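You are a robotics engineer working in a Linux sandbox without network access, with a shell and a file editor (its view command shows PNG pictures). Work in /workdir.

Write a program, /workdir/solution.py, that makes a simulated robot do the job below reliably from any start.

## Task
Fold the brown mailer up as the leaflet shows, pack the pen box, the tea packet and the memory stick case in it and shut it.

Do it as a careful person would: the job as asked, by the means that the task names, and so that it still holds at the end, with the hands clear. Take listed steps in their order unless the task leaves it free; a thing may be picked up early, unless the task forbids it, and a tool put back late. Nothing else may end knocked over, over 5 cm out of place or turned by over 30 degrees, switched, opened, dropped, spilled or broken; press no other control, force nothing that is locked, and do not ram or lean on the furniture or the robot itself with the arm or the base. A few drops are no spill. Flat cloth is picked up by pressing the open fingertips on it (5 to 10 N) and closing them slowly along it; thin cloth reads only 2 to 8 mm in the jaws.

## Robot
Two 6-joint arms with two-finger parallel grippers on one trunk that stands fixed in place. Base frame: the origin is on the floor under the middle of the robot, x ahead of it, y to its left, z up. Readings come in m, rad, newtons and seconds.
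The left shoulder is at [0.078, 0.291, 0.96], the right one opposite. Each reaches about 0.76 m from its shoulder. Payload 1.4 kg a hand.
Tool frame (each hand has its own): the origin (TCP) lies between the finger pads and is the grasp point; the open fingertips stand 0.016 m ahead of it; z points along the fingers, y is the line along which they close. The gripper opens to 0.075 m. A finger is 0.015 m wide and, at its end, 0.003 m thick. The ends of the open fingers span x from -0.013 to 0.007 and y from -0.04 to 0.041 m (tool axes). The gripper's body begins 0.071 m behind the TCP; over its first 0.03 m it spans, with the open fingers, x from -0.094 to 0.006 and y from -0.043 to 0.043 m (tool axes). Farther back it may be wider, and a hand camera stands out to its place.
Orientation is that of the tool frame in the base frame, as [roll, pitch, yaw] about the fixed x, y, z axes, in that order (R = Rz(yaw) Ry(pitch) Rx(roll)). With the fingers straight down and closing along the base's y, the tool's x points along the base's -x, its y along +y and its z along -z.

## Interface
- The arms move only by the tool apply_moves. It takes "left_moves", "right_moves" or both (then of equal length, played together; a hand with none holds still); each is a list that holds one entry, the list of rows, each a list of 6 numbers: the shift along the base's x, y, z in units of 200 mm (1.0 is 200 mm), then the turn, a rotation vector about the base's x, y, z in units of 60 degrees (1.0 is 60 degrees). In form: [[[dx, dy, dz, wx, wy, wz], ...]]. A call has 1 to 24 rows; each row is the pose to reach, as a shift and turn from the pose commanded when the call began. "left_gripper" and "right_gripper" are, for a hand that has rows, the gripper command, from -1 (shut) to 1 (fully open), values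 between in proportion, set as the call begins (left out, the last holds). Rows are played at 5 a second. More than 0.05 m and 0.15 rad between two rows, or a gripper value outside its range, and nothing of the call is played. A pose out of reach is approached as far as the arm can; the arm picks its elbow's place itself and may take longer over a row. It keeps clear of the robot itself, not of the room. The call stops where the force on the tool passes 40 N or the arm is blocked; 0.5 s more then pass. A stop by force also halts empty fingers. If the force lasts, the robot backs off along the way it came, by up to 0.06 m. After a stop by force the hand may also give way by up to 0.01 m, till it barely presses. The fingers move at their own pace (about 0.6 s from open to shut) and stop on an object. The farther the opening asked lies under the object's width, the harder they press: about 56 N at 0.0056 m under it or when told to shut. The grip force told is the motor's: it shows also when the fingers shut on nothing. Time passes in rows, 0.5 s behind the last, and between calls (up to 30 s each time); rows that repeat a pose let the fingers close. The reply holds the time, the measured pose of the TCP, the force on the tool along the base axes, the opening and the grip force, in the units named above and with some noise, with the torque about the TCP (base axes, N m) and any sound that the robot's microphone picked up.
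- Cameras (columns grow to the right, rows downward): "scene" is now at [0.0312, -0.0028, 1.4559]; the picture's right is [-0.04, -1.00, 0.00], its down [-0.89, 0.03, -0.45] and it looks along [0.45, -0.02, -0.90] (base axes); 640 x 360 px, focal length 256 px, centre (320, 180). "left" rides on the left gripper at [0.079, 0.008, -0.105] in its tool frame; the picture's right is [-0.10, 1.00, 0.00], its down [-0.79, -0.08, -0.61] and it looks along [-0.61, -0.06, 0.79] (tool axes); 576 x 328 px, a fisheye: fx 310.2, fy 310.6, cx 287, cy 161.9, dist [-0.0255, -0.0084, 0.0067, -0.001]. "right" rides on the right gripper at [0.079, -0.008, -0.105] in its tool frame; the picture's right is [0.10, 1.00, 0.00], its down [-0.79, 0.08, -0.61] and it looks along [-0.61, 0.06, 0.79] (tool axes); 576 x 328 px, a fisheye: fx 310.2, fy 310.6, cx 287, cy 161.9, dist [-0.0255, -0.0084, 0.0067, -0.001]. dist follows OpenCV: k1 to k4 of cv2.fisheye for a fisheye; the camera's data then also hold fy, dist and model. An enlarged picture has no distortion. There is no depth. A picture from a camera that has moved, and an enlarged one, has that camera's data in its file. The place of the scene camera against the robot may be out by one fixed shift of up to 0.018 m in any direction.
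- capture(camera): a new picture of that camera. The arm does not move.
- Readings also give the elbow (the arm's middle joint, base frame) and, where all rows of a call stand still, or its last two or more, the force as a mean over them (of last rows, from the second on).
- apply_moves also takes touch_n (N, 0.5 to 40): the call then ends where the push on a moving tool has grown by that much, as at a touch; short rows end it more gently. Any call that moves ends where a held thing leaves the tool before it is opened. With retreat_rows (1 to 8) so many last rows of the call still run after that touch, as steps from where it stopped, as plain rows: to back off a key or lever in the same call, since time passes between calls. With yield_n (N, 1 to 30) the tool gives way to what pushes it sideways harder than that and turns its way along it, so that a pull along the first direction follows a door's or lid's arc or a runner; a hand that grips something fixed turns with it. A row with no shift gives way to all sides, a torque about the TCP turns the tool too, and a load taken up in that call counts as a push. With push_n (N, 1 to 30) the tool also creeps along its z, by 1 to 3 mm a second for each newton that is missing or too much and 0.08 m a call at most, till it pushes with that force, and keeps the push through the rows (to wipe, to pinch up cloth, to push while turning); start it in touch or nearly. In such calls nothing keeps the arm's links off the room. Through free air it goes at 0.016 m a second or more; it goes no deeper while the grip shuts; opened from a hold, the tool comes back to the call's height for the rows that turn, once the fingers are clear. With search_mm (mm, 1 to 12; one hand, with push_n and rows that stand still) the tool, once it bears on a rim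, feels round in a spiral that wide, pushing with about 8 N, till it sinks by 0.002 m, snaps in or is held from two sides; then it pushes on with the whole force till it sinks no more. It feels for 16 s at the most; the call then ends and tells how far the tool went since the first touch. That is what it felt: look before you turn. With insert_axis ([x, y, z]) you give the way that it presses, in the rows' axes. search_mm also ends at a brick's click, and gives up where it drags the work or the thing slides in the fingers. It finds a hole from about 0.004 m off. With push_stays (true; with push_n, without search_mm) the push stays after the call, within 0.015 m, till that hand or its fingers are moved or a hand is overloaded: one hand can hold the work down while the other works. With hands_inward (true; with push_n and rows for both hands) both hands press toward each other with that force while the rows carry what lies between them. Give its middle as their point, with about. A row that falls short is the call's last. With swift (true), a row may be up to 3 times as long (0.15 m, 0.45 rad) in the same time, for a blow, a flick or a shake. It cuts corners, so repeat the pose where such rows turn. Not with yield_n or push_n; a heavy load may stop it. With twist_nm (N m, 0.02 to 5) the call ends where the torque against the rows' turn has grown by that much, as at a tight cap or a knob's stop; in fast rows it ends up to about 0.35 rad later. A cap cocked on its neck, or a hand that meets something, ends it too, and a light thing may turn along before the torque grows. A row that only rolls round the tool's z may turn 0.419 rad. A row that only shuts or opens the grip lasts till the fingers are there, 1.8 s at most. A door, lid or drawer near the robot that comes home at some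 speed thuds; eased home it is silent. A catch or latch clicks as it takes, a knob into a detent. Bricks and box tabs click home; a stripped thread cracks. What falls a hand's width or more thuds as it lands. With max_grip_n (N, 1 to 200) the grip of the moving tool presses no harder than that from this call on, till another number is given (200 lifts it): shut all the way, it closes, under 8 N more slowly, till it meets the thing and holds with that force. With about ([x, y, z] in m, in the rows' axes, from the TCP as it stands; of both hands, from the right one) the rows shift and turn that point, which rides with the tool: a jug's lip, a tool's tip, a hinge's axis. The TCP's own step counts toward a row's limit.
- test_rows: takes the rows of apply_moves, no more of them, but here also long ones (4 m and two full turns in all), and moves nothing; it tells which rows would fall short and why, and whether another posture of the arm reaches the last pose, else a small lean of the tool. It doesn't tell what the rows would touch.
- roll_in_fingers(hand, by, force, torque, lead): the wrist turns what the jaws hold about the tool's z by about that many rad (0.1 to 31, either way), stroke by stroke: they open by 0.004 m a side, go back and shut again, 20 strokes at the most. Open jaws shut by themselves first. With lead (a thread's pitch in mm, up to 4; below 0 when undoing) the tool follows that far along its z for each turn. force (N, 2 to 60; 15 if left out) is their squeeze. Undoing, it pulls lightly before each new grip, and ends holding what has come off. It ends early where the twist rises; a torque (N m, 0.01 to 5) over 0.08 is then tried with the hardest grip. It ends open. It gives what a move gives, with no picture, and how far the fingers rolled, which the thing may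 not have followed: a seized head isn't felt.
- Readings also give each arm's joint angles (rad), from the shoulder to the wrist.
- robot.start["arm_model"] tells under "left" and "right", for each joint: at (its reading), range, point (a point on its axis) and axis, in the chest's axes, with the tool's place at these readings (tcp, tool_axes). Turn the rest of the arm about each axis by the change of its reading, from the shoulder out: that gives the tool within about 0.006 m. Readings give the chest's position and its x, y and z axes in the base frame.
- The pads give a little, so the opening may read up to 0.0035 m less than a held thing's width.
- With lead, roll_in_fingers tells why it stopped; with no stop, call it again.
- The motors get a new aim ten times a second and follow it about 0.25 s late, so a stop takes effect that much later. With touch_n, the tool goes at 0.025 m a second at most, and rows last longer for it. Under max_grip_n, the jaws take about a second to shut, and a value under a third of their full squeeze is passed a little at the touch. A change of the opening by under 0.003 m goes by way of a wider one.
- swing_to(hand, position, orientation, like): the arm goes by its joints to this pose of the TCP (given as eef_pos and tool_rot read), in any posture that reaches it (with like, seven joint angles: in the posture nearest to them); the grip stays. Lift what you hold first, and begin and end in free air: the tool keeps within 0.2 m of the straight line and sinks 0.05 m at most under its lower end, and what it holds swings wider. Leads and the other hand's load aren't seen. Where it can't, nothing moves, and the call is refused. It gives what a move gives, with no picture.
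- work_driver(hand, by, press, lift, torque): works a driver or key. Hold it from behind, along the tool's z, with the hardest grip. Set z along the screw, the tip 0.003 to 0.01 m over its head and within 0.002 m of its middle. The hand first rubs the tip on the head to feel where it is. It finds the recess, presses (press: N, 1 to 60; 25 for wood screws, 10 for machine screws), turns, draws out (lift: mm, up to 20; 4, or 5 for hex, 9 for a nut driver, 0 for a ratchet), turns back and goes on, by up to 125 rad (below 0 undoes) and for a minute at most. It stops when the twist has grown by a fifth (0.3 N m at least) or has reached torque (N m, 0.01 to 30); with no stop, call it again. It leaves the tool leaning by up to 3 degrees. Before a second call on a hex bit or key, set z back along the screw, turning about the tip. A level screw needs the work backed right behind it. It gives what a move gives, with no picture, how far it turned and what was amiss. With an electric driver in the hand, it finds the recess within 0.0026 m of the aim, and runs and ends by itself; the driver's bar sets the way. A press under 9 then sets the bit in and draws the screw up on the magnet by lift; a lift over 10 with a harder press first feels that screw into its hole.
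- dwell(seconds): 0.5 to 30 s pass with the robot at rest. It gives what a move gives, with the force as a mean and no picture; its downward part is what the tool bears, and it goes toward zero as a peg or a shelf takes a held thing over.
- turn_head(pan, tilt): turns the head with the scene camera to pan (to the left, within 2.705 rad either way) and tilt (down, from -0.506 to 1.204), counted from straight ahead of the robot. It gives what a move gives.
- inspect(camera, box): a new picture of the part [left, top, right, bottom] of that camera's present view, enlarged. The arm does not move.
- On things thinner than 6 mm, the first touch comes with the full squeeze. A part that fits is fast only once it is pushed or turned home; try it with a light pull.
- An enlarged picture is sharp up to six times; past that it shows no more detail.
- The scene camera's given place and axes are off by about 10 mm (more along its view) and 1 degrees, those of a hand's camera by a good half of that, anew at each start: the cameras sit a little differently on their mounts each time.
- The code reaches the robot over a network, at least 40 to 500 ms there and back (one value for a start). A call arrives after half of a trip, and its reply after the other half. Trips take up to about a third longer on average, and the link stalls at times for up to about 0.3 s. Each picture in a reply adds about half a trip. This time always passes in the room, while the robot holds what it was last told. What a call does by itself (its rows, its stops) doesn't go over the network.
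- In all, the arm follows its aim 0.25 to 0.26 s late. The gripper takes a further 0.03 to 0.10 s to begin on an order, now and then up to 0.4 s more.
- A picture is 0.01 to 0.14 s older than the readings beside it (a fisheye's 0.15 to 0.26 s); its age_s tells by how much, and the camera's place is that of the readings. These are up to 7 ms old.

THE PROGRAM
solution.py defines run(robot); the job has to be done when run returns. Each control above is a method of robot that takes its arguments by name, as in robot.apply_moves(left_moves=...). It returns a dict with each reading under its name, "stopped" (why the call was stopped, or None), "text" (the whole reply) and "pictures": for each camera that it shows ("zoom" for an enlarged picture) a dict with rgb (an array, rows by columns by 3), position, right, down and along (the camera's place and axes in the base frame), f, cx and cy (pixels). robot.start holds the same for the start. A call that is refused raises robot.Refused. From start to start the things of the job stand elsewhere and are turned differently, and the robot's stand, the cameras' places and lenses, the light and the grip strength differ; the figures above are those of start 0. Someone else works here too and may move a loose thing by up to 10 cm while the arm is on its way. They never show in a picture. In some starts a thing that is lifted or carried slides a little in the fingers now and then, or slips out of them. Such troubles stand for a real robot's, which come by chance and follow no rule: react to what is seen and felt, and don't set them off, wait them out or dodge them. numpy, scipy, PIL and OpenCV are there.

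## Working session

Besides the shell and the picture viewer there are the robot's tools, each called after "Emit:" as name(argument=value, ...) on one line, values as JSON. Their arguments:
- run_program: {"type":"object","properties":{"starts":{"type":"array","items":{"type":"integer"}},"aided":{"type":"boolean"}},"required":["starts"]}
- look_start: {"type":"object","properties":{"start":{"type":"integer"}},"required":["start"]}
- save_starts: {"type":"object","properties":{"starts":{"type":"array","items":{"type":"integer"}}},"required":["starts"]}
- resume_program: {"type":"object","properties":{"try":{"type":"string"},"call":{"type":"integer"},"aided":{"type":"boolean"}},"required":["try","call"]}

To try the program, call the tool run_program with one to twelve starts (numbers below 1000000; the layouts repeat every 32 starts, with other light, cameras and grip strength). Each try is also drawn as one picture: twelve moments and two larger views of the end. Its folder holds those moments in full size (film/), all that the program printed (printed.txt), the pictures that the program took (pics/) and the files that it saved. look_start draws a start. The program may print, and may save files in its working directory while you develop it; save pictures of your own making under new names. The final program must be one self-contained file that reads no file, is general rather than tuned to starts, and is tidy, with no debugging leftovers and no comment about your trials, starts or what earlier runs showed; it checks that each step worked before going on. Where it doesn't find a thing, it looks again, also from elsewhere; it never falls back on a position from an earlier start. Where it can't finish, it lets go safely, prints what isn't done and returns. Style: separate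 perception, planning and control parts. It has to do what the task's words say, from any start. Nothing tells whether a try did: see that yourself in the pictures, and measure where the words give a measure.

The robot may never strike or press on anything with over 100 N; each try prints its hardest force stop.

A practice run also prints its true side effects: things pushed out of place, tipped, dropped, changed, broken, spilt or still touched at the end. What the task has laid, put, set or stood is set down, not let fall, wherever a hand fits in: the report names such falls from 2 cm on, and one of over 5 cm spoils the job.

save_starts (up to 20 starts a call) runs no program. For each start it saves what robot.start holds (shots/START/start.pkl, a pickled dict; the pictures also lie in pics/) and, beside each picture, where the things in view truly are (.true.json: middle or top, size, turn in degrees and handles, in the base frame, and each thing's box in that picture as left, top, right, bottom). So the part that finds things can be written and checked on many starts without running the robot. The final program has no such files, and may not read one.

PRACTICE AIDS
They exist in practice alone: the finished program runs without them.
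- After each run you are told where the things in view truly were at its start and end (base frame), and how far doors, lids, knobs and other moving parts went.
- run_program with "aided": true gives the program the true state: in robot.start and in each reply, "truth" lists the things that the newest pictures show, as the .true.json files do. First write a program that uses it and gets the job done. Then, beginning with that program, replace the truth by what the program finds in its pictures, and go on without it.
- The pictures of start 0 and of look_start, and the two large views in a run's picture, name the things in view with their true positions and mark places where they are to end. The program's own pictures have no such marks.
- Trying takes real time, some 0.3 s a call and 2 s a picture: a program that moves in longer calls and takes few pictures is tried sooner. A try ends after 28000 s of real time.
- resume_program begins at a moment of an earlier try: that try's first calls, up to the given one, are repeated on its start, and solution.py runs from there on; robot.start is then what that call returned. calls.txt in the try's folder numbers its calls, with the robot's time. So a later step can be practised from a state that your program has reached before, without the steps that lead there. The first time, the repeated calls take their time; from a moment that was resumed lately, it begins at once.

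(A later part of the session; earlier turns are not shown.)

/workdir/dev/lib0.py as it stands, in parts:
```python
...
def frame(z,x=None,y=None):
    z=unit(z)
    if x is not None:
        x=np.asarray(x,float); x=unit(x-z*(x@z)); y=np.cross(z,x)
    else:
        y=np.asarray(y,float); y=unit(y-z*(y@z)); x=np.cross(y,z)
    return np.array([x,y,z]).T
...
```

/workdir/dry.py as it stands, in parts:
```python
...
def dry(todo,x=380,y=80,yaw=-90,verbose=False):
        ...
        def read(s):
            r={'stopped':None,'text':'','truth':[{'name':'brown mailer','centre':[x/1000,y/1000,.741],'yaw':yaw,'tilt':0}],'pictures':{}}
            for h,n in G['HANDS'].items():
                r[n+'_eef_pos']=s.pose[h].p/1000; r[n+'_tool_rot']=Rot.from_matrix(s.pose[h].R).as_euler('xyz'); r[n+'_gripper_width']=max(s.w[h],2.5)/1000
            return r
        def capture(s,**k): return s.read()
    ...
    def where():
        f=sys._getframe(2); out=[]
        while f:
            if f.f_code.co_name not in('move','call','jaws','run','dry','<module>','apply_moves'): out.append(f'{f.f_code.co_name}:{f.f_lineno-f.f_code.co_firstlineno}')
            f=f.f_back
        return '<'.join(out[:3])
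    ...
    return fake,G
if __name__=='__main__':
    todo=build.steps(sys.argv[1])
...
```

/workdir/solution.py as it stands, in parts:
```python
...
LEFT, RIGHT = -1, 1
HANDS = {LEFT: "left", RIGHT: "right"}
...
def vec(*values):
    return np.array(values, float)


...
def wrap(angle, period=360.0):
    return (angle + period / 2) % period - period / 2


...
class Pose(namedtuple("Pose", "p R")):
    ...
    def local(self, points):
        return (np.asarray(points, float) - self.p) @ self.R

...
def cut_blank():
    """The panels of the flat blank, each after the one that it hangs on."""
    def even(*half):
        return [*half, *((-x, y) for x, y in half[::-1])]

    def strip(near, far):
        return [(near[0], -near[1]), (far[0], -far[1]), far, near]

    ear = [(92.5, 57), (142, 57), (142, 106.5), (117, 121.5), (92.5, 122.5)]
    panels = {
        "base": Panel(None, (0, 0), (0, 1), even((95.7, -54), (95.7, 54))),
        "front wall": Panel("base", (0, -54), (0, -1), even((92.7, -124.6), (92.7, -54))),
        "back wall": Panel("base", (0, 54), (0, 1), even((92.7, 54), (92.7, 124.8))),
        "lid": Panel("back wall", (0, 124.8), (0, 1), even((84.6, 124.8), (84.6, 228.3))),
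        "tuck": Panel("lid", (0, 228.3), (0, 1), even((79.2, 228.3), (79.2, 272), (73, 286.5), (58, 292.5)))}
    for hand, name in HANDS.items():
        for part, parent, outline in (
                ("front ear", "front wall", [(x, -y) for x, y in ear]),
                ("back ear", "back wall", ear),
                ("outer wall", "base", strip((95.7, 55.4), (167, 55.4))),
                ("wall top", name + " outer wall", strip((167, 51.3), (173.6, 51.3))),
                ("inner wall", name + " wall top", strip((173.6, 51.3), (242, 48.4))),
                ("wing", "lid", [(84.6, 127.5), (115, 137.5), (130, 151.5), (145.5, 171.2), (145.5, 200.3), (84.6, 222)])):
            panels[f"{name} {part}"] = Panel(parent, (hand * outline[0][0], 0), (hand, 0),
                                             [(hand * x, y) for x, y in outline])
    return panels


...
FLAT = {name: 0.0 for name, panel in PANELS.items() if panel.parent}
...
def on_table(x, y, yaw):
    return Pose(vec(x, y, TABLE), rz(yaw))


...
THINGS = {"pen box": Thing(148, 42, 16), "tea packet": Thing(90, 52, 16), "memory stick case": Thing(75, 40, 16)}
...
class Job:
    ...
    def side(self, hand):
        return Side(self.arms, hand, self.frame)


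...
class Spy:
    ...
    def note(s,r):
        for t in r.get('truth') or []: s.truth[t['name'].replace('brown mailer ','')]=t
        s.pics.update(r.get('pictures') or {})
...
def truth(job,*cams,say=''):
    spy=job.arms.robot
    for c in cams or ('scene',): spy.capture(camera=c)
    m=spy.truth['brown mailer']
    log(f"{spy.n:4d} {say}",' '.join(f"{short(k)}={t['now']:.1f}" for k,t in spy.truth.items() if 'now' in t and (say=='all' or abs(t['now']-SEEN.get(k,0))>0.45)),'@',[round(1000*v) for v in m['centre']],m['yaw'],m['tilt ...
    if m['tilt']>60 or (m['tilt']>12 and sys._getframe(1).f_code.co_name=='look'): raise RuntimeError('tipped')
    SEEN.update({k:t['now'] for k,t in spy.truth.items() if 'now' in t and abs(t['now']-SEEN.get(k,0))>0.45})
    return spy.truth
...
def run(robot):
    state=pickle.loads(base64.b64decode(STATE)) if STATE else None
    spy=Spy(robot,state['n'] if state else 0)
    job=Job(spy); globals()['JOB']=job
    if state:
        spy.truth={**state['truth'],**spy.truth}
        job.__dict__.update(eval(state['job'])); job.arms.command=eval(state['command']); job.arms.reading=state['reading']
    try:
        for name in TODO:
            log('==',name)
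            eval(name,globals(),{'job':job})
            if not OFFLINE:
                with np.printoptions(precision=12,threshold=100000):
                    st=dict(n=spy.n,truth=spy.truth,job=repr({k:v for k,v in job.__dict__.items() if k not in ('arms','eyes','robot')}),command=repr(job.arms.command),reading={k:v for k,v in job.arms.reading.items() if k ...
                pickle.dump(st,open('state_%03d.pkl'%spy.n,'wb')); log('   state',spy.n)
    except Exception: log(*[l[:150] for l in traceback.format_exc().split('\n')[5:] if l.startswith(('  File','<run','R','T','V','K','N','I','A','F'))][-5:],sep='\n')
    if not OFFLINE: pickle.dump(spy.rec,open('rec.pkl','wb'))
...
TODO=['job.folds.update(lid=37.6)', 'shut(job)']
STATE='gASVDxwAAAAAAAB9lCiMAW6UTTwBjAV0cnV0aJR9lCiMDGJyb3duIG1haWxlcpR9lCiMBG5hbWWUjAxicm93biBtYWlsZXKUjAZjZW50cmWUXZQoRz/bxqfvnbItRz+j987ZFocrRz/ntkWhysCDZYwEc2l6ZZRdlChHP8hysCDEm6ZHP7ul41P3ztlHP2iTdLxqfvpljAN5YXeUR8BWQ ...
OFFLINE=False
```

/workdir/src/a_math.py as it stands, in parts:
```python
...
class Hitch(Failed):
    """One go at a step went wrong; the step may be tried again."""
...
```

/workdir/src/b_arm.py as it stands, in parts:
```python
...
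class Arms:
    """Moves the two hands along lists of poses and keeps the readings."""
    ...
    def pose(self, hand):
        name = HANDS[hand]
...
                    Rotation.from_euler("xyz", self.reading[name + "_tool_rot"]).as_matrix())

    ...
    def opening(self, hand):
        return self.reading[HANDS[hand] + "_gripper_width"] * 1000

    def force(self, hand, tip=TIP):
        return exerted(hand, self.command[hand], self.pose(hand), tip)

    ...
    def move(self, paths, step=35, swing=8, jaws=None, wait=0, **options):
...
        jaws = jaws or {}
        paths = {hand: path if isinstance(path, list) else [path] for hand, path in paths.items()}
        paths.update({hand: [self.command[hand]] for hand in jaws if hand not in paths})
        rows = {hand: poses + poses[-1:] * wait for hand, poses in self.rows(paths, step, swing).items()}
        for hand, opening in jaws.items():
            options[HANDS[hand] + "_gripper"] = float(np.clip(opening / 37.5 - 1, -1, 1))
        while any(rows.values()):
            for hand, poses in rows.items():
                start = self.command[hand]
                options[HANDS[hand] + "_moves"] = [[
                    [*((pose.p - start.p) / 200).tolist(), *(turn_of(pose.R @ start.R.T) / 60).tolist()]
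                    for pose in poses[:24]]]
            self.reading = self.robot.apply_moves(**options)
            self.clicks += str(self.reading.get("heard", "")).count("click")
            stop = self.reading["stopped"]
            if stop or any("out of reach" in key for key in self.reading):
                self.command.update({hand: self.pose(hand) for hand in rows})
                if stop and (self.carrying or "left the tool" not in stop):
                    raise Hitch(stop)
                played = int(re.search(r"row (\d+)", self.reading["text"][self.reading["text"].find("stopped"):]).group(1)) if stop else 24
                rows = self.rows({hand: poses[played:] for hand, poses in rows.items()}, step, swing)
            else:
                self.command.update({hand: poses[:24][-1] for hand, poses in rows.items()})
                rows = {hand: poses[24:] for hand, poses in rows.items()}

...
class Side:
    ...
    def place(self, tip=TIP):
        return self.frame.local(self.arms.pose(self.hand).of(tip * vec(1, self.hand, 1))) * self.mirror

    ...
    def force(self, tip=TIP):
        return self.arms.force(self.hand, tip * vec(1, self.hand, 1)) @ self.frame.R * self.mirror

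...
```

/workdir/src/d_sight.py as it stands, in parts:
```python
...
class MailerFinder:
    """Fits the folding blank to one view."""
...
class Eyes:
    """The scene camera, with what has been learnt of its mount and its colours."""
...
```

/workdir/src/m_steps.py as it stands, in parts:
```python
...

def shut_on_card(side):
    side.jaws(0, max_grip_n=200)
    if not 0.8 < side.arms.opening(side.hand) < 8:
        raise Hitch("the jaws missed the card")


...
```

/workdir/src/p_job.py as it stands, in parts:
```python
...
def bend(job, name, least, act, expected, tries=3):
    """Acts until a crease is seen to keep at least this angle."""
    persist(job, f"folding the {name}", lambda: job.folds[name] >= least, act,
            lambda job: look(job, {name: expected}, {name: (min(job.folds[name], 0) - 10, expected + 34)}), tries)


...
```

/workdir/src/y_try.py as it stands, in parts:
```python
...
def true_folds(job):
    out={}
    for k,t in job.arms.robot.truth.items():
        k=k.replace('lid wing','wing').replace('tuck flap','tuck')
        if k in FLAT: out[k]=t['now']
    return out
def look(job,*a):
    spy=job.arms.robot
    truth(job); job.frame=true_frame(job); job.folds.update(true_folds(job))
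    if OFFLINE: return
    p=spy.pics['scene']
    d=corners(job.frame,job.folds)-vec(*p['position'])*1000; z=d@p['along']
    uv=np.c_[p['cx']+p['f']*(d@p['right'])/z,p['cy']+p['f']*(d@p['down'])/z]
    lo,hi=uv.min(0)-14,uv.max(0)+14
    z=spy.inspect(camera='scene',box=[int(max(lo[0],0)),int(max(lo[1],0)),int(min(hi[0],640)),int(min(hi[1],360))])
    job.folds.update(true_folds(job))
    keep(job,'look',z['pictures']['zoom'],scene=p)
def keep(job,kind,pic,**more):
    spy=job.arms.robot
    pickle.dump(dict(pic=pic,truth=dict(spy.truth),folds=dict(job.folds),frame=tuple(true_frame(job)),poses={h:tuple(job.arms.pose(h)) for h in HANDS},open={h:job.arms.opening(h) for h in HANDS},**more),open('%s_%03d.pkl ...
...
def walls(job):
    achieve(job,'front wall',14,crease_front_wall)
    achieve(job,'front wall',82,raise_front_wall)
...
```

```bash
cd /workdir && python3 - <<'E'
s=open('src/b_arm.py').read()
s=s.replace('''re.search(r"row (\\d+)", self.reading["text"][self.reading["text"].find("stopped"):]).group(1))''','''re.search(r"row (\\d+)", stop).group(1))''')
open('src/b_arm.py','w').write(s)
E
rm src/y_try.py; cat > src/x_dev.py <<'E'

# ================================================================ development harness
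import sys, pickle, base64, builtins, traceback
np.set_printoptions(precision=1, suppress=True, linewidth=170)
array=np.array
def log(*a,f='log.txt'):
    if OFFLINE: return builtins.print(*a) if f=='log.txt' else None
    for name in {f,'moves.txt'}:
        with open(name,'a') as o: builtins.print(*a,file=o)
class Spy:
    def __init__(s,robot,n):
        s.r=robot; s.n=n; s.start=robot.start; s.Refused=robot.Refused; s.truth={}; s.fresh=set(); s.note(robot.start)
    def note(s,r):
        new={t['name'].replace('brown mailer ','').replace('lid wing','wing').replace('tuck flap','tuck'):t for t in r.get('truth') or []}
        s.truth.update(new); s.fresh=set(new)
    def __getattr__(s,name):
        def call(**k):
            r=getattr(s.r,name)(**k); s.n+=1; s.note(r)
            extra=[l for l in r['text'].split('\n') if 'out of reach' in l or l.startswith(('stopped','heard'))]
            if extra: log('  !!',s.n,where(),' | '.join(extra).replace(', approached as far as the arm can','')[:170])
            return r
        return call
def where():
    f=sys._getframe(1)
    while f and f.f_code.co_name in('move','call','jaws','where','_move','both','follow','shut_on_card','pinch','look','_look','<lambda>'): f=f.f_back
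    return f'{f.f_code.co_name}:{f.f_lineno-f.f_code.co_firstlineno}'
def short(k): return {'front wall':'FW','back wall':'BW'}.get(k) or (k[0].upper()+''.join(w[0] for w in k.split()[1:]) if ' ' in k else k)
SEEN={}
def true_frame(spy,name='brown mailer'):
    m=spy.truth.get(name)
    return m and on_table(m['centre'][0]*1000,m['centre'][1]*1000,m['yaw'])
def changes(spy):
    new={k:t['now'] for k,t in spy.truth.items() if 'now' in t and abs(t['now']-SEEN.get(k,0))>0.9}; SEEN.update(new)
    m=spy.truth.get('brown mailer')
    return ' '.join(f'{short(k)}={a:.0f}' for k,a in new.items())+(f" @{m['centre'][0]*1000:.0f},{m['centre'][1]*1000:.0f},{m['yaw']:.0f}"+(f" T{m['tilt']}" if m['tilt'] else '') if m else '')
real_move=Arms.move
def _move(self,paths,*a,**k):
    try: real_move(self,paths,*a,**k)
    finally:
        if WATCH and where().split(':')[0] in WATCH: self.robot.capture(camera='scene')
        if JOB.frame: log(self.robot.n,where(),*[f"{HANDS[h][0]}{JOB.side(h).place().round().astype(int)} F{JOB.side(h).force()} w{self.opening(h):.1f}" for h in set(paths)|set(k.get('jaws') or ())],changes(self.robot),f='moves.txt')
Arms.move=_move
real_fit=MailerFinder.fit
def _fit(self,frame,folds,doubts,*a):
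    out=real_fit(self,frame,folds,doubts,*a); spy=JOB.arms.robot; T=true_frame(spy)
    tf={k:spy.truth[k]['now'] for k in FLAT if k in spy.fresh and 'now' in spy.truth[k]}
    odd=out[2]<0.85 or any(abs(out[1][k]-tf.get(k,out[1][k]))>6 for k in doubts)
    log(spy.n,'look q%.2f'%out[2],*['%s %.0f/%s'%(short(k),out[1][k],'%.0f'%tf[k] if k in tf else '?') for k in doubts],'e%.0f,%.0f,%.1f'%(*(out[0].p-T.p)[:2],out[0].yaw-T.yaw) if T else '',changes(spy),f='log.txt' if odd or doubts else 'moves.txt')
    pickle.dump(dict(pic=PIC[0],mount=tuple(JOB.eyes.mount),cast=JOB.eyes.cast,poses={h:tuple(JOB.arms.pose(h)) for h in HANDS},frame=tuple(frame),folds=folds,doubts=doubts,more=a,true=tf),open('look_%03d.pkl'%spy.n,'wb'))
    return out
MailerFinder.fit=_fit
PIC=[None]; real_marked=Eyes.marked
def _marked(self,p): PIC[0]=p; return real_marked(self,p)
Eyes.marked=_marked
real_things=Eyes.things
def _things(self,names,low,high):
    out=real_things(self,names,low,high); spy=self.robot; bad=False; txt=[]
    for k in names:
        T=true_frame(spy,k)
        if k not in out: txt.append(k[0]+' none'); bad=True
        elif T: e=(out[k].p-T.p)[:2]; y=wrap(out[k].yaw-T.yaw,180); txt.append('%s@%.0f,%.0f e%.0f,%.0f,%.0f'%(k[0],*T.p[:2],*e,y)); bad|=np.linalg.norm(e)>14 or abs(y)>7
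    log(spy.n,'things',*txt,f='log.txt' if bad else 'moves.txt')
    pickle.dump(dict(pic=PIC[0],mount=tuple(self.mount),cast=self.cast,light=self.card_light,poses={h:tuple(JOB.arms.pose(h)) for h in HANDS},args=(names,low,high)),open('things_%03d.pkl'%spy.n,'wb'))
    return out
Eyes.things=_things
real_match=match_fingertips
def match_fingertips(job,aims):
    real_match(job,aims); T=true_frame(job.arms.robot)
    log('matched',(job.frame.p-T.p)[:2] if T else '',job.arms.offset[RIGHT][:2])
def _hitch(self,*a): Exception.__init__(self,*a); log('  HITCH',JOB.arms.robot.n,str(a[0])[:110])
Hitch.__init__=_hitch
def print(*a): log(*a); builtins.print(*a)
def logged(stage):
    def go(job):
        log(f'== {stage.__name__} {job.arms.robot.n}',f='moves.txt'); stage(job)
        if OFFLINE: return
        spy=job.arms.robot; keep=lambda o,*no: {k:v for k,v in o.__dict__.items() if k not in no}
        flat=lambda d: eval(repr(d),dict(globals(),Pose=lambda p,R:('Pose',p,R)))
        with np.printoptions(precision=12,threshold=100000):
            st=dict(n=spy.n,truth=spy.truth,job=repr(keep(job,'arms','eyes','table')),eyes=repr(keep(job.eyes,'arms','robot','whole')),arms=repr(keep(job.arms,'robot','reading')),
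                whole={**job.eyes.whole,'rgb':None},table=(job.table.front,job.table.right,np.packbits(job.table.clutter)),reading={k:v for k,v in job.arms.reading.items() if k not in('pictures','text','truth')})
        pickle.dump(st,open('state_%03d.pkl'%spy.n,'wb')); log(f'== {stage.__name__} done {spy.n} t{job.arms.reading["clock"]:.0f}',changes(spy))
    go.__name__=stage.__name__
    return go
real_run=run; real_Job=Job
def run(robot):
    global JOB,Job,STAGES
    state=pickle.loads(base64.b64decode(STATE)) if STATE else None
    spy=Spy(robot,state['n'] if state else 0); JOB=job=real_Job(spy); Job=lambda robot: job
    if state:
        spy.truth={**state['truth'],**spy.truth}; changes(spy)
        job.__dict__.update(eval(state['job'])); job.eyes.__dict__.update(eval(state['eyes'])); job.arms.__dict__.update(eval(state['arms'])); job.arms.reading=state['reading']
        job.eyes.whole={**state['whole'],'rgb':np.zeros((360,640,3),np.uint8)}
        area=Map((120,-620),(760,420)); job.table=Table(*state['table'][:2],area,np.unpackbits(state['table'][2])[:area.shape[0]*area.shape[1]].reshape(area.shape))
    names=[s.__name__ for s in STAGES]; todo=[]
    for t in TODO:
        if '..' in t: a,b=t.split('..'); todo+=STAGES[names.index(a) if a else 0:names.index(b)+1 if b else None]
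        else: todo.append(eval('lambda job: '+t) if '(' in t else eval(t))
    STAGES=[logged(s) for s in todo]
    try: real_run(spy)
    except Exception: log(*[l[:150] for l in traceback.format_exc().split('\n')[5:] if l.startswith(('  File','<run','R','T','V','K','N','I','A','F','H','c','U','Z'))][-5:])
    if spy.truth: log('END',' '.join(f"{short(k)}={t['now']:.0f}" for k,t in spy.truth.items() if 'now' in t),*[f"{k[0]}{true_frame(spy).local(vec(*spy.truth[k]['centre'])*1000).round().astype(int)}" for k in THINGS if k in spy.truth])
E
cat > build.py <<'E'
"""build.py 'a..b;expr' [run call] [-w f1,f2] : dev build;  build.py final"""
import sys,glob,base64,os
def source(): return ''.join(open(f).read() for f in sorted(glob.glob('/workdir/src/[a-w]_*.py')))
def dev(todo,state=b'',offline=False,watch=()):
    extra=''.join(open(f).read() for f in sorted(glob.glob('/workdir/src/[x-z]_*.py')))
    return source()+extra+f"\nTODO={todo!r}\nSTATE={base64.b64encode(state).decode()!r}\nOFFLINE={offline}\nWATCH={watch!r}\n"
if __name__=='__main__':
    a=sys.argv[1:]; state=b''; watch=()
    if '-w' in a: watch=a[a.index('-w')+1].split(','); a=a[:a.index('-w')]
    if len(a)>1:
        d=glob.glob(f'/workdir/runs/{int(a[1]):03d}_*')[0]
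        state=open(f'{d}/state_{int(a[2]):03d}.pkl','rb').read(); print('resume',os.path.basename(d),a[2])
    s=source() if a[0]=='final' else dev(a[0].split(';'),state,watch=watch); compile(s,'solution.py','exec'); open('/workdir/solution.py','w').write(s)
E
cat > lg.sh <<'E'
R=$(ls -d /workdir/runs/* | tail -1); [ -z "$1" ] && set -- $(basename $R | cut -c1-3)
for n in "$@"; do R=$(ls -d /workdir/runs/${n}_*); echo "#### $(basename $R)"; cat $R/log.txt; done
E
python3 build.py '..' && python3 -m pyflakes solution.py 2>/dev/null | head; python3 -c "exec(open('solution.py').read())"
```

```text
(no output)
```

Emit:
run_program(starts=[5], aided=true)

```text
start 5: the program ran to its end; ended at 411 s after 185 calls; force stops 1, the hardest at 46 N; side effects: none; picture: runs/067_start5/film.png
truly, at the start (base frame, m): brown mailer middle [0.38, 0.131, 0.741], turned -70.0 degrees; pen box middle [0.31, -0.154, 0.748], turned -85.0 degrees; brown mailer inside top [0.383, 0.132, 0.743], turned -70.0 degrees; tea packet middle [0.427, -0.253, 0.748], turned 165.0 degrees; memory stick case middle [0.539, -0.307, 0.748], turned -60.0 degrees; brown mailer front wall middle [0.296, 0.1, 0.741], turned to 0.0 degrees (shut 90.0, open 0.0); brown mailer right front ear middle [0.336, -0.009, 0.741], turned to -0.0 degrees (shut 90.0, open 0.0); brown mailer left front ear middle [0.257, 0.21, 0.741], turned to -0.0 degrees (shut 90.0, open 0.0); brown mailer right outer wall middle [0.424, 0.007, 0.741], turned to -0.0 degrees (shut 90.0, open 0.0); brown mailer left outer wall middle [0.335, 0.254, 0.741], turned to -0.0 degrees (shut 90.0, open 0.0); brown mailer back wall middle [0.464, 0.161, 0.741], turned to -0.0 degrees (shut 90.0,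 open 0.0); brown mailer right inner wall middle [0.45, -0.066, 0.741], turned to 0.0 degrees (shut 90.0, open 0.0); brown mailer right wall top middle [0.437, -0.03, 0.741], turned to 0.0 degrees (shut 90.0, open 0.0); brown mailer left wall top middle [0.322, 0.291, 0.741], turned to 0.0 degrees (shut 90.0, open 0.0); brown mailer right back ear middle [0.502, 0.051, 0.741], turned to 0.0 degrees (shut 90.0, open 0.0); brown mailer left back ear middle [0.423, 0.27, 0.741], turned to 0.0 degrees (shut 90.0, open 0.0)
truly, at the end (base frame, m): brown mailer middle [0.401, 0.05, 0.776], turned -89.0 degrees; pen box middle [0.303, -0.193, 0.748], turned -90.0 degrees; brown mailer inside top [0.405, 0.05, 0.774], turned -89.0 degrees; tea packet middle [0.426, -0.288, 0.748], turned 166.0 degrees; memory stick case middle [0.539, -0.307, 0.748], turned -60.0 degrees; brown mailer left inner wall middle [0.398, 0.258, 0.776], turned to -0.1 degrees (shut 90.0, open 0.0); brown mailer left wall top middle [0.398, 0.22, 0.776], turned to 0.2 degrees (shut 90.0, open 0.0); brown mailer left outer wall middle [0.399, 0.181, 0.776], turned to 0.0 degrees (shut 90.0, open 0.0); brown mailer left front ear middle [0.395, 0.144, 0.827], turned to 85.6 degrees (shut 90.0, open 0.0); red t-shirt middle [0.48, 0.628, 0.77]; brown mailer right inner wall middle [0.455, -0.124, 0.838], turned to 1.1 degrees (shut 90.0, open 0.0); brown mailer left back ear middle [0.476, 0.144, 0.766], turned to 89.4 degrees (shut 90.0, open 0.0); brown mailer right wall top middle [0.436, -0.1, 0.815], turned to 6.5 degrees (shut 90.0, open 0.0); brown mailer front wall middle [0.377, 0.049, 0.84], turned to 81.1 degrees (shut 90.0, open 0.0); brown mailer right outer wall middle [0.418, -0.072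, 0.794], turned to 42.7 degrees (shut 90.0, open 0.0); brown mailer right front ear middle [0.399, -0.041, 0.827], turned to 95.2 degrees (shut 90.0, open 0.0)
truly, parts that move: brown mailer front wall turns from 90 (shut) to 0 (open) degrees: 0 at the start, 0 to 161 on the way, 81.1 at the end; brown mailer right front ear turns from 90 (shut) to 0 (open) degrees: -0 at the start, -76.5 to 172 on the way, 95.2 at the end; brown mailer left front ear turns from 90 (shut) to 0 (open) degrees: -0 at the start, -76.5 to 172 on the way, 85.6 at the end; brown mailer right outer wall turns from 90 (shut) to 0 (open) degrees: -0 at the start, -0 to 90.5 on the way, 42.7 at the end; brown mailer left outer wall turns from 90 (shut) to 0 (open) degrees: -0 at the start, -0 to 1.6 on the way, 0 at the end; brown mailer back wall turns from 90 (shut) to 0 (open) degrees: -0 at the start, -0.1 to 84.9 on the way, 36.9 at the end; brown mailer right inner wall turns from 90 (shut) to 0 (open) degrees: 0 at the start, 0 to 13.2 on the way, 1.1 at the end; brown mailer right wall top turns from 90 (shut) to 0 (open) degrees: 0 at the start, -0.2 to 20.3 on the way, 6.5 at the end
Stopped: stopped in row 2 (left hand): the force on the tool passed its limit at 46 N (the readings are from after the stop); the commanded pose is now the measured one. Not done: fold right side, fold left side, pack, bend flaps, shut
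```

```bash
cd /workdir && sh lg.sh
```

```text
#### 067_start5
matched [-5.6  1.9] [0. 0.]
== survey done 11 t16  @380,131,-70
13 things p none
== make_room done 33 t52  @380,131,-70
matched [-4.3 -1.4] [ 0.4 -4.7]
== place_blank done 53 t89  @399,43,-89
68 look q0.98 Rbe 102/? e-3,-1,0.1  @398,43,-89
83 look q0.98 Lbe 94/95 e-3,-1,0.1  @398,43,-89
== fold_back_ears done 83 t170  @398,43,-89
96 look q0.98 FW 20/22 e-5,-1,-0.3  @400,38,-87
109 look q1.00 FW 90/90 e-5,-2,-0.2  @400,38,-87
== fold_front_wall done 109 t236  @400,38,-87
123 look q0.99 Rfe 100/96 e-4,-2,-0.1  @388,39,-91
137 look q0.99 Lfe 99/95 e-4,-2,0.2  @391,46,-86
== fold_front_ears done 137 t313  @391,46,-86
153 look q0.99 Row 46/45 e-5,-1,-0.6  @391,48,-88
== crease_right_side done 153 t351  @391,48,-88
176 look q0.96 BW 85/85 e-5,-2,-0.1  @395,50,-89
178 look q0.96 BW 84/84 e-4,-1,-0.1  @395,50,-89 T1
180 look q0.90 BW 83/82 e-5,-1,-0.3 Lbe=89 @395,50,-89 T4
  !! 181 hold_back_wall_up:28 stopped in row 2 (left hand): the force on the tool passed its limit at 46 N (the readings are from after the stop); the commanded pose is now the measured one
  HITCH 181 stopped in row 2 (left hand): the force on the tool passed its limit at 46 N (the readings are from after the 
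Stopped: stopped in row 2 (left hand): the force on the tool passed its limit at 46 N (the readings are from after the stop); the commanded pose is now the measured one. Not done: fold right side, fold left side, pack, bend flaps, shut
END FW=81 Rfe=95 Lfe=86 Row=43 Low=0 BW=37 Riw=1 Rwt=6 Lwt=0 Rbe=96 Lbe=89 Liw=-0 Lw=0 lid=-0 Rw=0 p[ 241 -102    8] t[338  19   8] m[359 132   8]
```

```bash
cd /workdir && ls && wc -l src/*.py && cat build.py && cat lg.sh
```

```text
build.py
dev
dry.py
lg.sh
mont.py
pics
runs
shots
solution.py
src
start0
v
  104 src/a_math.py
  175 src/b_arm.py
   69 src/c_model.py
  324 src/d_sight.py
   73 src/e_plan.py
  332 src/m_steps.py
  127 src/n_end.py
  135 src/o_things.py
  182 src/p_job.py
  102 src/x_dev.py
 1623 total
"""build.py 'a..b;expr' [run call] [-w f1,f2] : dev build;  build.py final"""
import sys,glob,base64,os
def source(): return ''.join(open(f).read() for f in sorted(glob.glob('/workdir/src/[a-w]_*.py')))
def dev(todo,state=b'',offline=False,watch=()):
    extra=''.join(open(f).read() for f in sorted(glob.glob('/workdir/src/[x-z]_*.py')))
    return source()+extra+f"\nTODO={todo!r}\nSTATE={base64.b64encode(state).decode()!r}\nOFFLINE={offline}\nWATCH={watch!r}\n"
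if __name__=='__main__':
    a=sys.argv[1:]; state=b''; watch=()
    if '-w' in a: watch=a[a.index('-w')+1].split(','); a=a[:a.index('-w')]
    if len(a)>1:
        d=glob.glob(f'/workdir/runs/{int(a[1]):03d}_*')[0]
        state=open(f'{d}/state_{int(a[2]):03d}.pkl','rb').read(); print('resume',os.path.basename(d),a[2])
    s=source() if a[0]=='final' else dev(a[0].split(';'),state,watch=watch); compile(s,'solution.py','exec'); open('/workdir/solution.py','w').write(s)
R=$(ls -d /workdir/runs/* | tail -1); [ -z "$1" ] && set -- $(basename $R | cut -c1-3)
for n in "$@"; do R=$(ls -d /workdir/runs/${n}_*); echo "#### $(basename $R)"; cat $R/log.txt; done
```

```bash
cd /workdir && cat src/a_math.py src/b_arm.py src/c_model.py
```

```text
"""Folds the roll-end mailer, packs three things in it and shuts it.

Lengths are in mm and angles in degrees, except where the robot is spoken to.
The mailer's frame lies on the table under the middle of its base: x to the
robot's right, y toward the lid, z up.
"""
import math
import re
from collections import namedtuple
from itertools import product

import cv2
import numpy as np
from scipy.optimize import least_squares
from scipy.spatial.transform import Rotation

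LEFT, RIGHT = -1, 1
HANDS = {LEFT: "left", RIGHT: "right"}


class Failed(Exception):
    """A step of the job could not be done."""


class Hitch(Failed):
    """One go at a step went wrong; the step may be tried again."""


# ---------------------------------------------------------------- geometry

def vec(*values):
    return np.array(values, float)


def unit(v):
    return np.asarray(v, float) / np.linalg.norm(v)


def sin(angle):
    return np.sin(np.radians(angle))


def cos(angle):
    return np.cos(np.radians(angle))


def wrap(angle, period=360.0):
    return (angle + period / 2) % period - period / 2


def turn(rotation_vector):
    return Rotation.from_rotvec(np.radians(rotation_vector)).as_matrix()


def turn_of(matrix):
    return np.degrees(Rotation.from_matrix(matrix).as_rotvec())


def rx(angle):
    return turn([angle, 0, 0])


def ry(angle):
    return turn([0, angle, 0])


def rz(angle):
    return turn([0, 0, angle])


def span(first, last, step):
    """Even steps from just after first to last."""
    return np.linspace(first, last, int(math.ceil(abs(last - first) / step - 1e-9)) + 1)[1:]


class Pose(namedtuple("Pose", "p R")):
    """A place and axes."""

    def __matmul__(self, other):
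        return Pose(self.p + self.R @ other.p, self.R @ other.R)

    def inverse(self):
        return Pose(-self.R.T @ self.p, self.R.T)

    def of(self, points):
        return np.asarray(points, float) @ self.R.T + self.p

    def local(self, points):
        return (np.asarray(points, float) - self.p) @ self.R

    def shifted(self, by):
        return Pose(self.p + by, self.R)

    def toward(self, other, part):
        return Pose(self.p + (other.p - self.p) * part, turn(turn_of(other.R @ self.R.T) * part) @ self.R)

    @property
    def yaw(self):
        return math.degrees(math.atan2(self.R[1, 0], self.R[0, 0]))


SAME = Pose(np.zeros(3), np.eye(3))
UP = vec(0, 0, 1)


# ---------------------------------------------------------------- the arms

DOWN = np.diag([-1.0, 1.0, -1.0])
TIP = vec(0, 0, 16)
CORNER = vec(6, 0, 16)
PALM = vec(6, 0, -71)
JOINT_LOW = vec(-2.583, -1.536, 0.035, -1.536, 0.035, -2.059)
JOINT_HIGH = vec(3.019, 2.059, 3.054, 1.536, 3.107, 2.059)
JOINT_STIFFNESS = vec(72, 72, 72, 12, 12, 10) * 1000
UPPER_ARM, FOREARM, FOREARM_BEND = 264.0, math.hypot(245, 60), math.atan2(60, 245)


def joints_for(hand, pose):
    """The joint angles (rad) of a tool pose, and how far they are from their limits."""
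    wrist = pose.of([-44, 0, -166.4]) - vec(60, -300 * hand, 960)
    heading = math.atan2(wrist[1], wrist[0])
    ahead = vec(math.cos(heading), math.sin(heading), 0)
    aside = vec(-ahead[1], ahead[0], 0)
    fingers = pose.R[:, 2]
    pitch = math.atan2(-fingers[2], fingers @ ahead)
    out = wrist @ ahead - 20 - 74 * math.cos(pitch)
    height = wrist[2] + 74 * math.sin(pitch)
    spare = UPPER_ARM + FOREARM - math.hypot(out, height)
    reach = float(np.clip(math.hypot(out, height), 50, UPPER_ARM + FOREARM - 1))
    slope = math.atan2(height, out)
    upper = slope + math.acos((UPPER_ARM ** 2 + reach ** 2 - FOREARM ** 2) / (2 * UPPER_ARM * reach))
    fore = FOREARM_BEND - slope + math.acos((FOREARM ** 2 + reach ** 2 - UPPER_ARM ** 2) / (2 * FOREARM * reach))
    cross_axis = np.cross(aside, ahead * math.cos(pitch) - UP * math.sin(pitch))
    roll = math.atan2(np.cross(pose.R[:, 0], cross_axis) @ fingers, cross_axis @ pose.R[:, 0])
    q = vec(heading * hand, math.pi / 2 - upper, fore + upper, pitch - fore,
            math.pi / 2 + math.asin(np.clip(fingers @ aside, -1, 1)), -roll * hand)
    return q, min((q - JOINT_LOW).min(), (JOINT_HIGH - q).min(), spare / 100)


def arm_at(hand, q):
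    """The joints' places and axes, and the tool's pose, at these joint angles."""
    y = -300 * hand
    places = [(60, y, 920), (80, y, 960), (80, y, 1224), (325, y, 1284), (325, y, 1210), (325, y, 1210)]
    axes = [(0, 0, hand), (0, 1, 0), (0, 1, 0), (0, 1, 0), (1, 0, 0), (0, 0, -hand)]
    moved, joints = SAME, []
    for place, axis, angle in zip(places, axes, np.degrees(q) - [0, 0, 90, 90, 90, 0]):
        joints.append((moved.of(place), moved.R @ axis))
        swing = turn(vec(*axis) * angle)
        moved = moved @ Pose(place - swing @ place, swing)
    places, axes = map(np.array, zip(*joints))
    return places, axes, moved @ Pose(vec(281, y, 1043.6), DOWN)


def pushing(hand, pose, force, tip=TIP):
    """The command that makes the soft arm rest at this pose while its tip exerts this force."""
    q, _ = joints_for(hand, pose)
    places, axes, free = arm_at(hand, q)
    bent = arm_at(hand, q + np.cross(axes, free.of(tip) - places) @ force / JOINT_STIFFNESS)[2]
    return Pose(pose.p + bent.p - free.p, bent.R @ free.R.T @ pose.R)


def exerted(hand, command, reached, tip=TIP):
    """The force at the tip that keeps the soft arm this far from its command."""
    q, _ = joints_for(hand, reached)
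    places, axes, tool = arm_at(hand, q)
    weight = vec(1, 1, 1, 3, 3, 3)
    levers = np.cross(axes, tool.of(tip) - places) * weight[:, None]
    torques = JOINT_STIFFNESS * (joints_for(hand, command)[0] - q) * weight
    return np.linalg.lstsq(levers, torques, rcond=None)[0]


# ---------------------------------------------------------------- control

class Arms:
    """Moves the two hands along lists of poses and keeps the readings."""

    def __init__(self, robot):
        self.robot = robot
        self.reading = robot.start
        self.clicks = 0
        self.carrying = False
        self.offset = {hand: np.zeros(3) for hand in HANDS}
        self.command = {hand: self.pose(hand) for hand in HANDS}

    def pose(self, hand):
        name = HANDS[hand]
        return Pose(vec(*self.reading[name + "_eef_pos"]) * 1000 + self.offset[hand],
                    Rotation.from_euler("xyz", self.reading[name + "_tool_rot"]).as_matrix())

    def correct(self, hand, by):
        """Takes it that the hand is really this far from where it was thought to be."""
        self.offset[hand] = self.offset[hand] + by
        self.command[hand] = self.command[hand].shifted(by)

    def opening(self, hand):
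        return self.reading[HANDS[hand] + "_gripper_width"] * 1000

    def force(self, hand, tip=TIP):
        return exerted(hand, self.command[hand], self.pose(hand), tip)

    def rows(self, paths, step, swing):
        rows = {hand: [] for hand in paths}
        now = {hand: self.command[hand] for hand in paths}
        for k in range(max(map(len, paths.values()))):
            goal = {hand: path[min(k, len(path) - 1)] for hand, path in paths.items()}
            count = max(1, *(math.ceil(max(np.linalg.norm(goal[hand].p - now[hand].p) / step,
                                           np.linalg.norm(turn_of(goal[hand].R @ now[hand].R.T)) / swing))
                             for hand in paths))
            for hand in paths:
                rows[hand] += [now[hand].toward(goal[hand], i / count) for i in range(1, count + 1)]
            now = goal
        return rows

    def move(self, paths, step=35, swing=8, jaws=None, wait=0, **options):
        """Plays the paths together; jaws gives openings in mm."""
        jaws = jaws or {}
        paths = {hand: path if isinstance(path, list) else [path] for hand, path in paths.items()}
        paths.update({hand: [self.command[hand]] for hand in jaws if hand not in paths})
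        rows = {hand: poses + poses[-1:] * wait for hand, poses in self.rows(paths, step, swing).items()}
        for hand, opening in jaws.items():
            options[HANDS[hand] + "_gripper"] = float(np.clip(opening / 37.5 - 1, -1, 1))
        while any(rows.values()):
            for hand, poses in rows.items():
                start = self.command[hand]
                options[HANDS[hand] + "_moves"] = [[
                    [*((pose.p - start.p) / 200).tolist(), *(turn_of(pose.R @ start.R.T) / 60).tolist()]
                    for pose in poses[:24]]]
            self.reading = self.robot.apply_moves(**options)
            self.clicks += str(self.reading.get("heard", "")).count("click")
            stop = self.reading["stopped"]
            if stop or any("out of reach" in key for key in self.reading):
                self.command.update({hand: self.pose(hand) for hand in rows})
                if stop and (self.carrying or "left the tool" not in stop):
                    raise Hitch(stop)
                played = int(re.search(r"row (\d+)", stop).group(1)) if stop else 24
                rows = self.rows({hand: poses[played:] for hand, poses in rows.items()}, step, swing)
            else:
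                self.command.update({hand: poses[:24][-1] for hand, poses in rows.items()})
                rows = {hand: poses[24:] for hand, poses in rows.items()}

    def jaws(self, hand, opening, **options):
        self.move({}, jaws={hand: opening}, wait=2, **options)


def held(out=0.0, back=0.0, twist=0.0):
    """Tool axes for the right hand in the mailer's frame: fingers down and closing along x, the hand
    twisted about the vertical, then leaning back toward the robot and out toward +x."""
    return ry(out) @ rx(back) @ rz(twist) @ np.array([[0.0, -1, 0], [-1, 0, 0], [0, 0, -1]])


class Side:
    """One hand at work in the mailer's frame, which is mirrored for the left hand."""

    def __init__(self, arms, hand, frame):
        self.arms, self.hand, self.frame = arms, hand, frame
        self.mirror = vec(hand, 1, 1)

    def aim(self, point, axes, force=None, tip=TIP):
        """The command that puts the tool's point tip at this point, exerting this force."""
        tip = tip * vec(1, self.hand, 1)
        R = self.frame.R @ (self.mirror[:, None] * axes * vec(1, self.hand, 1))
        pose = Pose(self.frame.of(point * self.mirror) - R @ tip, R)
        return pose if force is None else pushing(self.hand, pose, self.frame.R @ (force * self.mirror), tip)

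    def place(self, tip=TIP):
        return self.frame.local(self.arms.pose(self.hand).of(tip * vec(1, self.hand, 1))) * self.mirror

    def axes(self):
        return self.mirror[:, None] * (self.frame.R.T @ self.arms.pose(self.hand).R) * vec(1, self.hand, 1)

    def force(self, tip=TIP):
        return self.arms.force(self.hand, tip * vec(1, self.hand, 1)) @ self.frame.R * self.mirror

    def move(self, path, jaws=None, **options):
        self.arms.move({self.hand: path}, jaws=None if jaws is None else {self.hand: jaws}, **options)

    def jaws(self, opening, **options):
        self.arms.jaws(self.hand, opening, **options)



# ---------------------------------------------------------------- the mailer and what goes in it

TABLE = 740.0
CARD = 3.0
Panel = namedtuple("Panel", "parent hinge outward outline")


def cut_blank():
    """The panels of the flat blank, each after the one that it hangs on."""
    def even(*half):
        return [*half, *((-x, y) for x, y in half[::-1])]

    def strip(near, far):
        return [(near[0], -near[1]), (far[0], -far[1]), far, near]

    ear = [(92.5, 57), (142, 57), (142, 106.5), (117, 121.5), (92.5, 122.5)]
    panels = {
        "base": Panel(None, (0, 0), (0, 1), even((95.7, -54), (95.7, 54))),
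        "front wall": Panel("base", (0, -54), (0, -1), even((92.7, -124.6), (92.7, -54))),
        "back wall": Panel("base", (0, 54), (0, 1), even((92.7, 54), (92.7, 124.8))),
        "lid": Panel("back wall", (0, 124.8), (0, 1), even((84.6, 124.8), (84.6, 228.3))),
        "tuck": Panel("lid", (0, 228.3), (0, 1), even((79.2, 228.3), (79.2, 272), (73, 286.5), (58, 292.5)))}
    for hand, name in HANDS.items():
        for part, parent, outline in (
                ("front ear", "front wall", [(x, -y) for x, y in ear]),
                ("back ear", "back wall", ear),
                ("outer wall", "base", strip((95.7, 55.4), (167, 55.4))),
                ("wall top", name + " outer wall", strip((167, 51.3), (173.6, 51.3))),
                ("inner wall", name + " wall top", strip((173.6, 51.3), (242, 48.4))),
                ("wing", "lid", [(84.6, 127.5), (115, 137.5), (130, 151.5), (145.5, 171.2), (145.5, 200.3), (84.6, 222)])):
            panels[f"{name} {part}"] = Panel(parent, (hand * outline[0][0], 0), (hand, 0),
                                             [(hand * x, y) for x, y in outline])
    return panels


PANELS = cut_blank()
FLAT = {name: 0.0 for name, panel in PANELS.items() if panel.parent}


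def panel_poses(frame, folds):
    """Where each panel's part of the flat blank has gone, with the creases folded by these angles."""
    poses = {"base": frame.shifted(CARD / 2 * UP)}
    for name, panel in list(PANELS.items())[1:]:
        hinge = vec(*panel.hinge, 0)
        R = turn(vec(panel.outward[1], -panel.outward[0], 0) * folds[name])
        poses[name] = poses[panel.parent] @ Pose(hinge - R @ hinge, R)
    return poses


def faces(poses):
    return [poses[name].of([(x, y, 0) for x, y in panel.outline]) for name, panel in PANELS.items()]


def corners(frame, folds):
    return np.vstack(faces(panel_poses(frame, folds)))


def on_table(x, y, yaw):
    return Pose(vec(x, y, TABLE), rz(yaw))


Thing = namedtuple("Thing", "length width height")
THINGS = {"pen box": Thing(148, 42, 16), "tea packet": Thing(90, 52, 16), "memory stick case": Thing(75, 40, 16)}


def footprint(pose, length, width, height=0):
    return pose.of([(x * length / 2, y * width / 2, height) for x, y in ((-1, -1), (1, -1), (1, 1), (-1, 1))])
```

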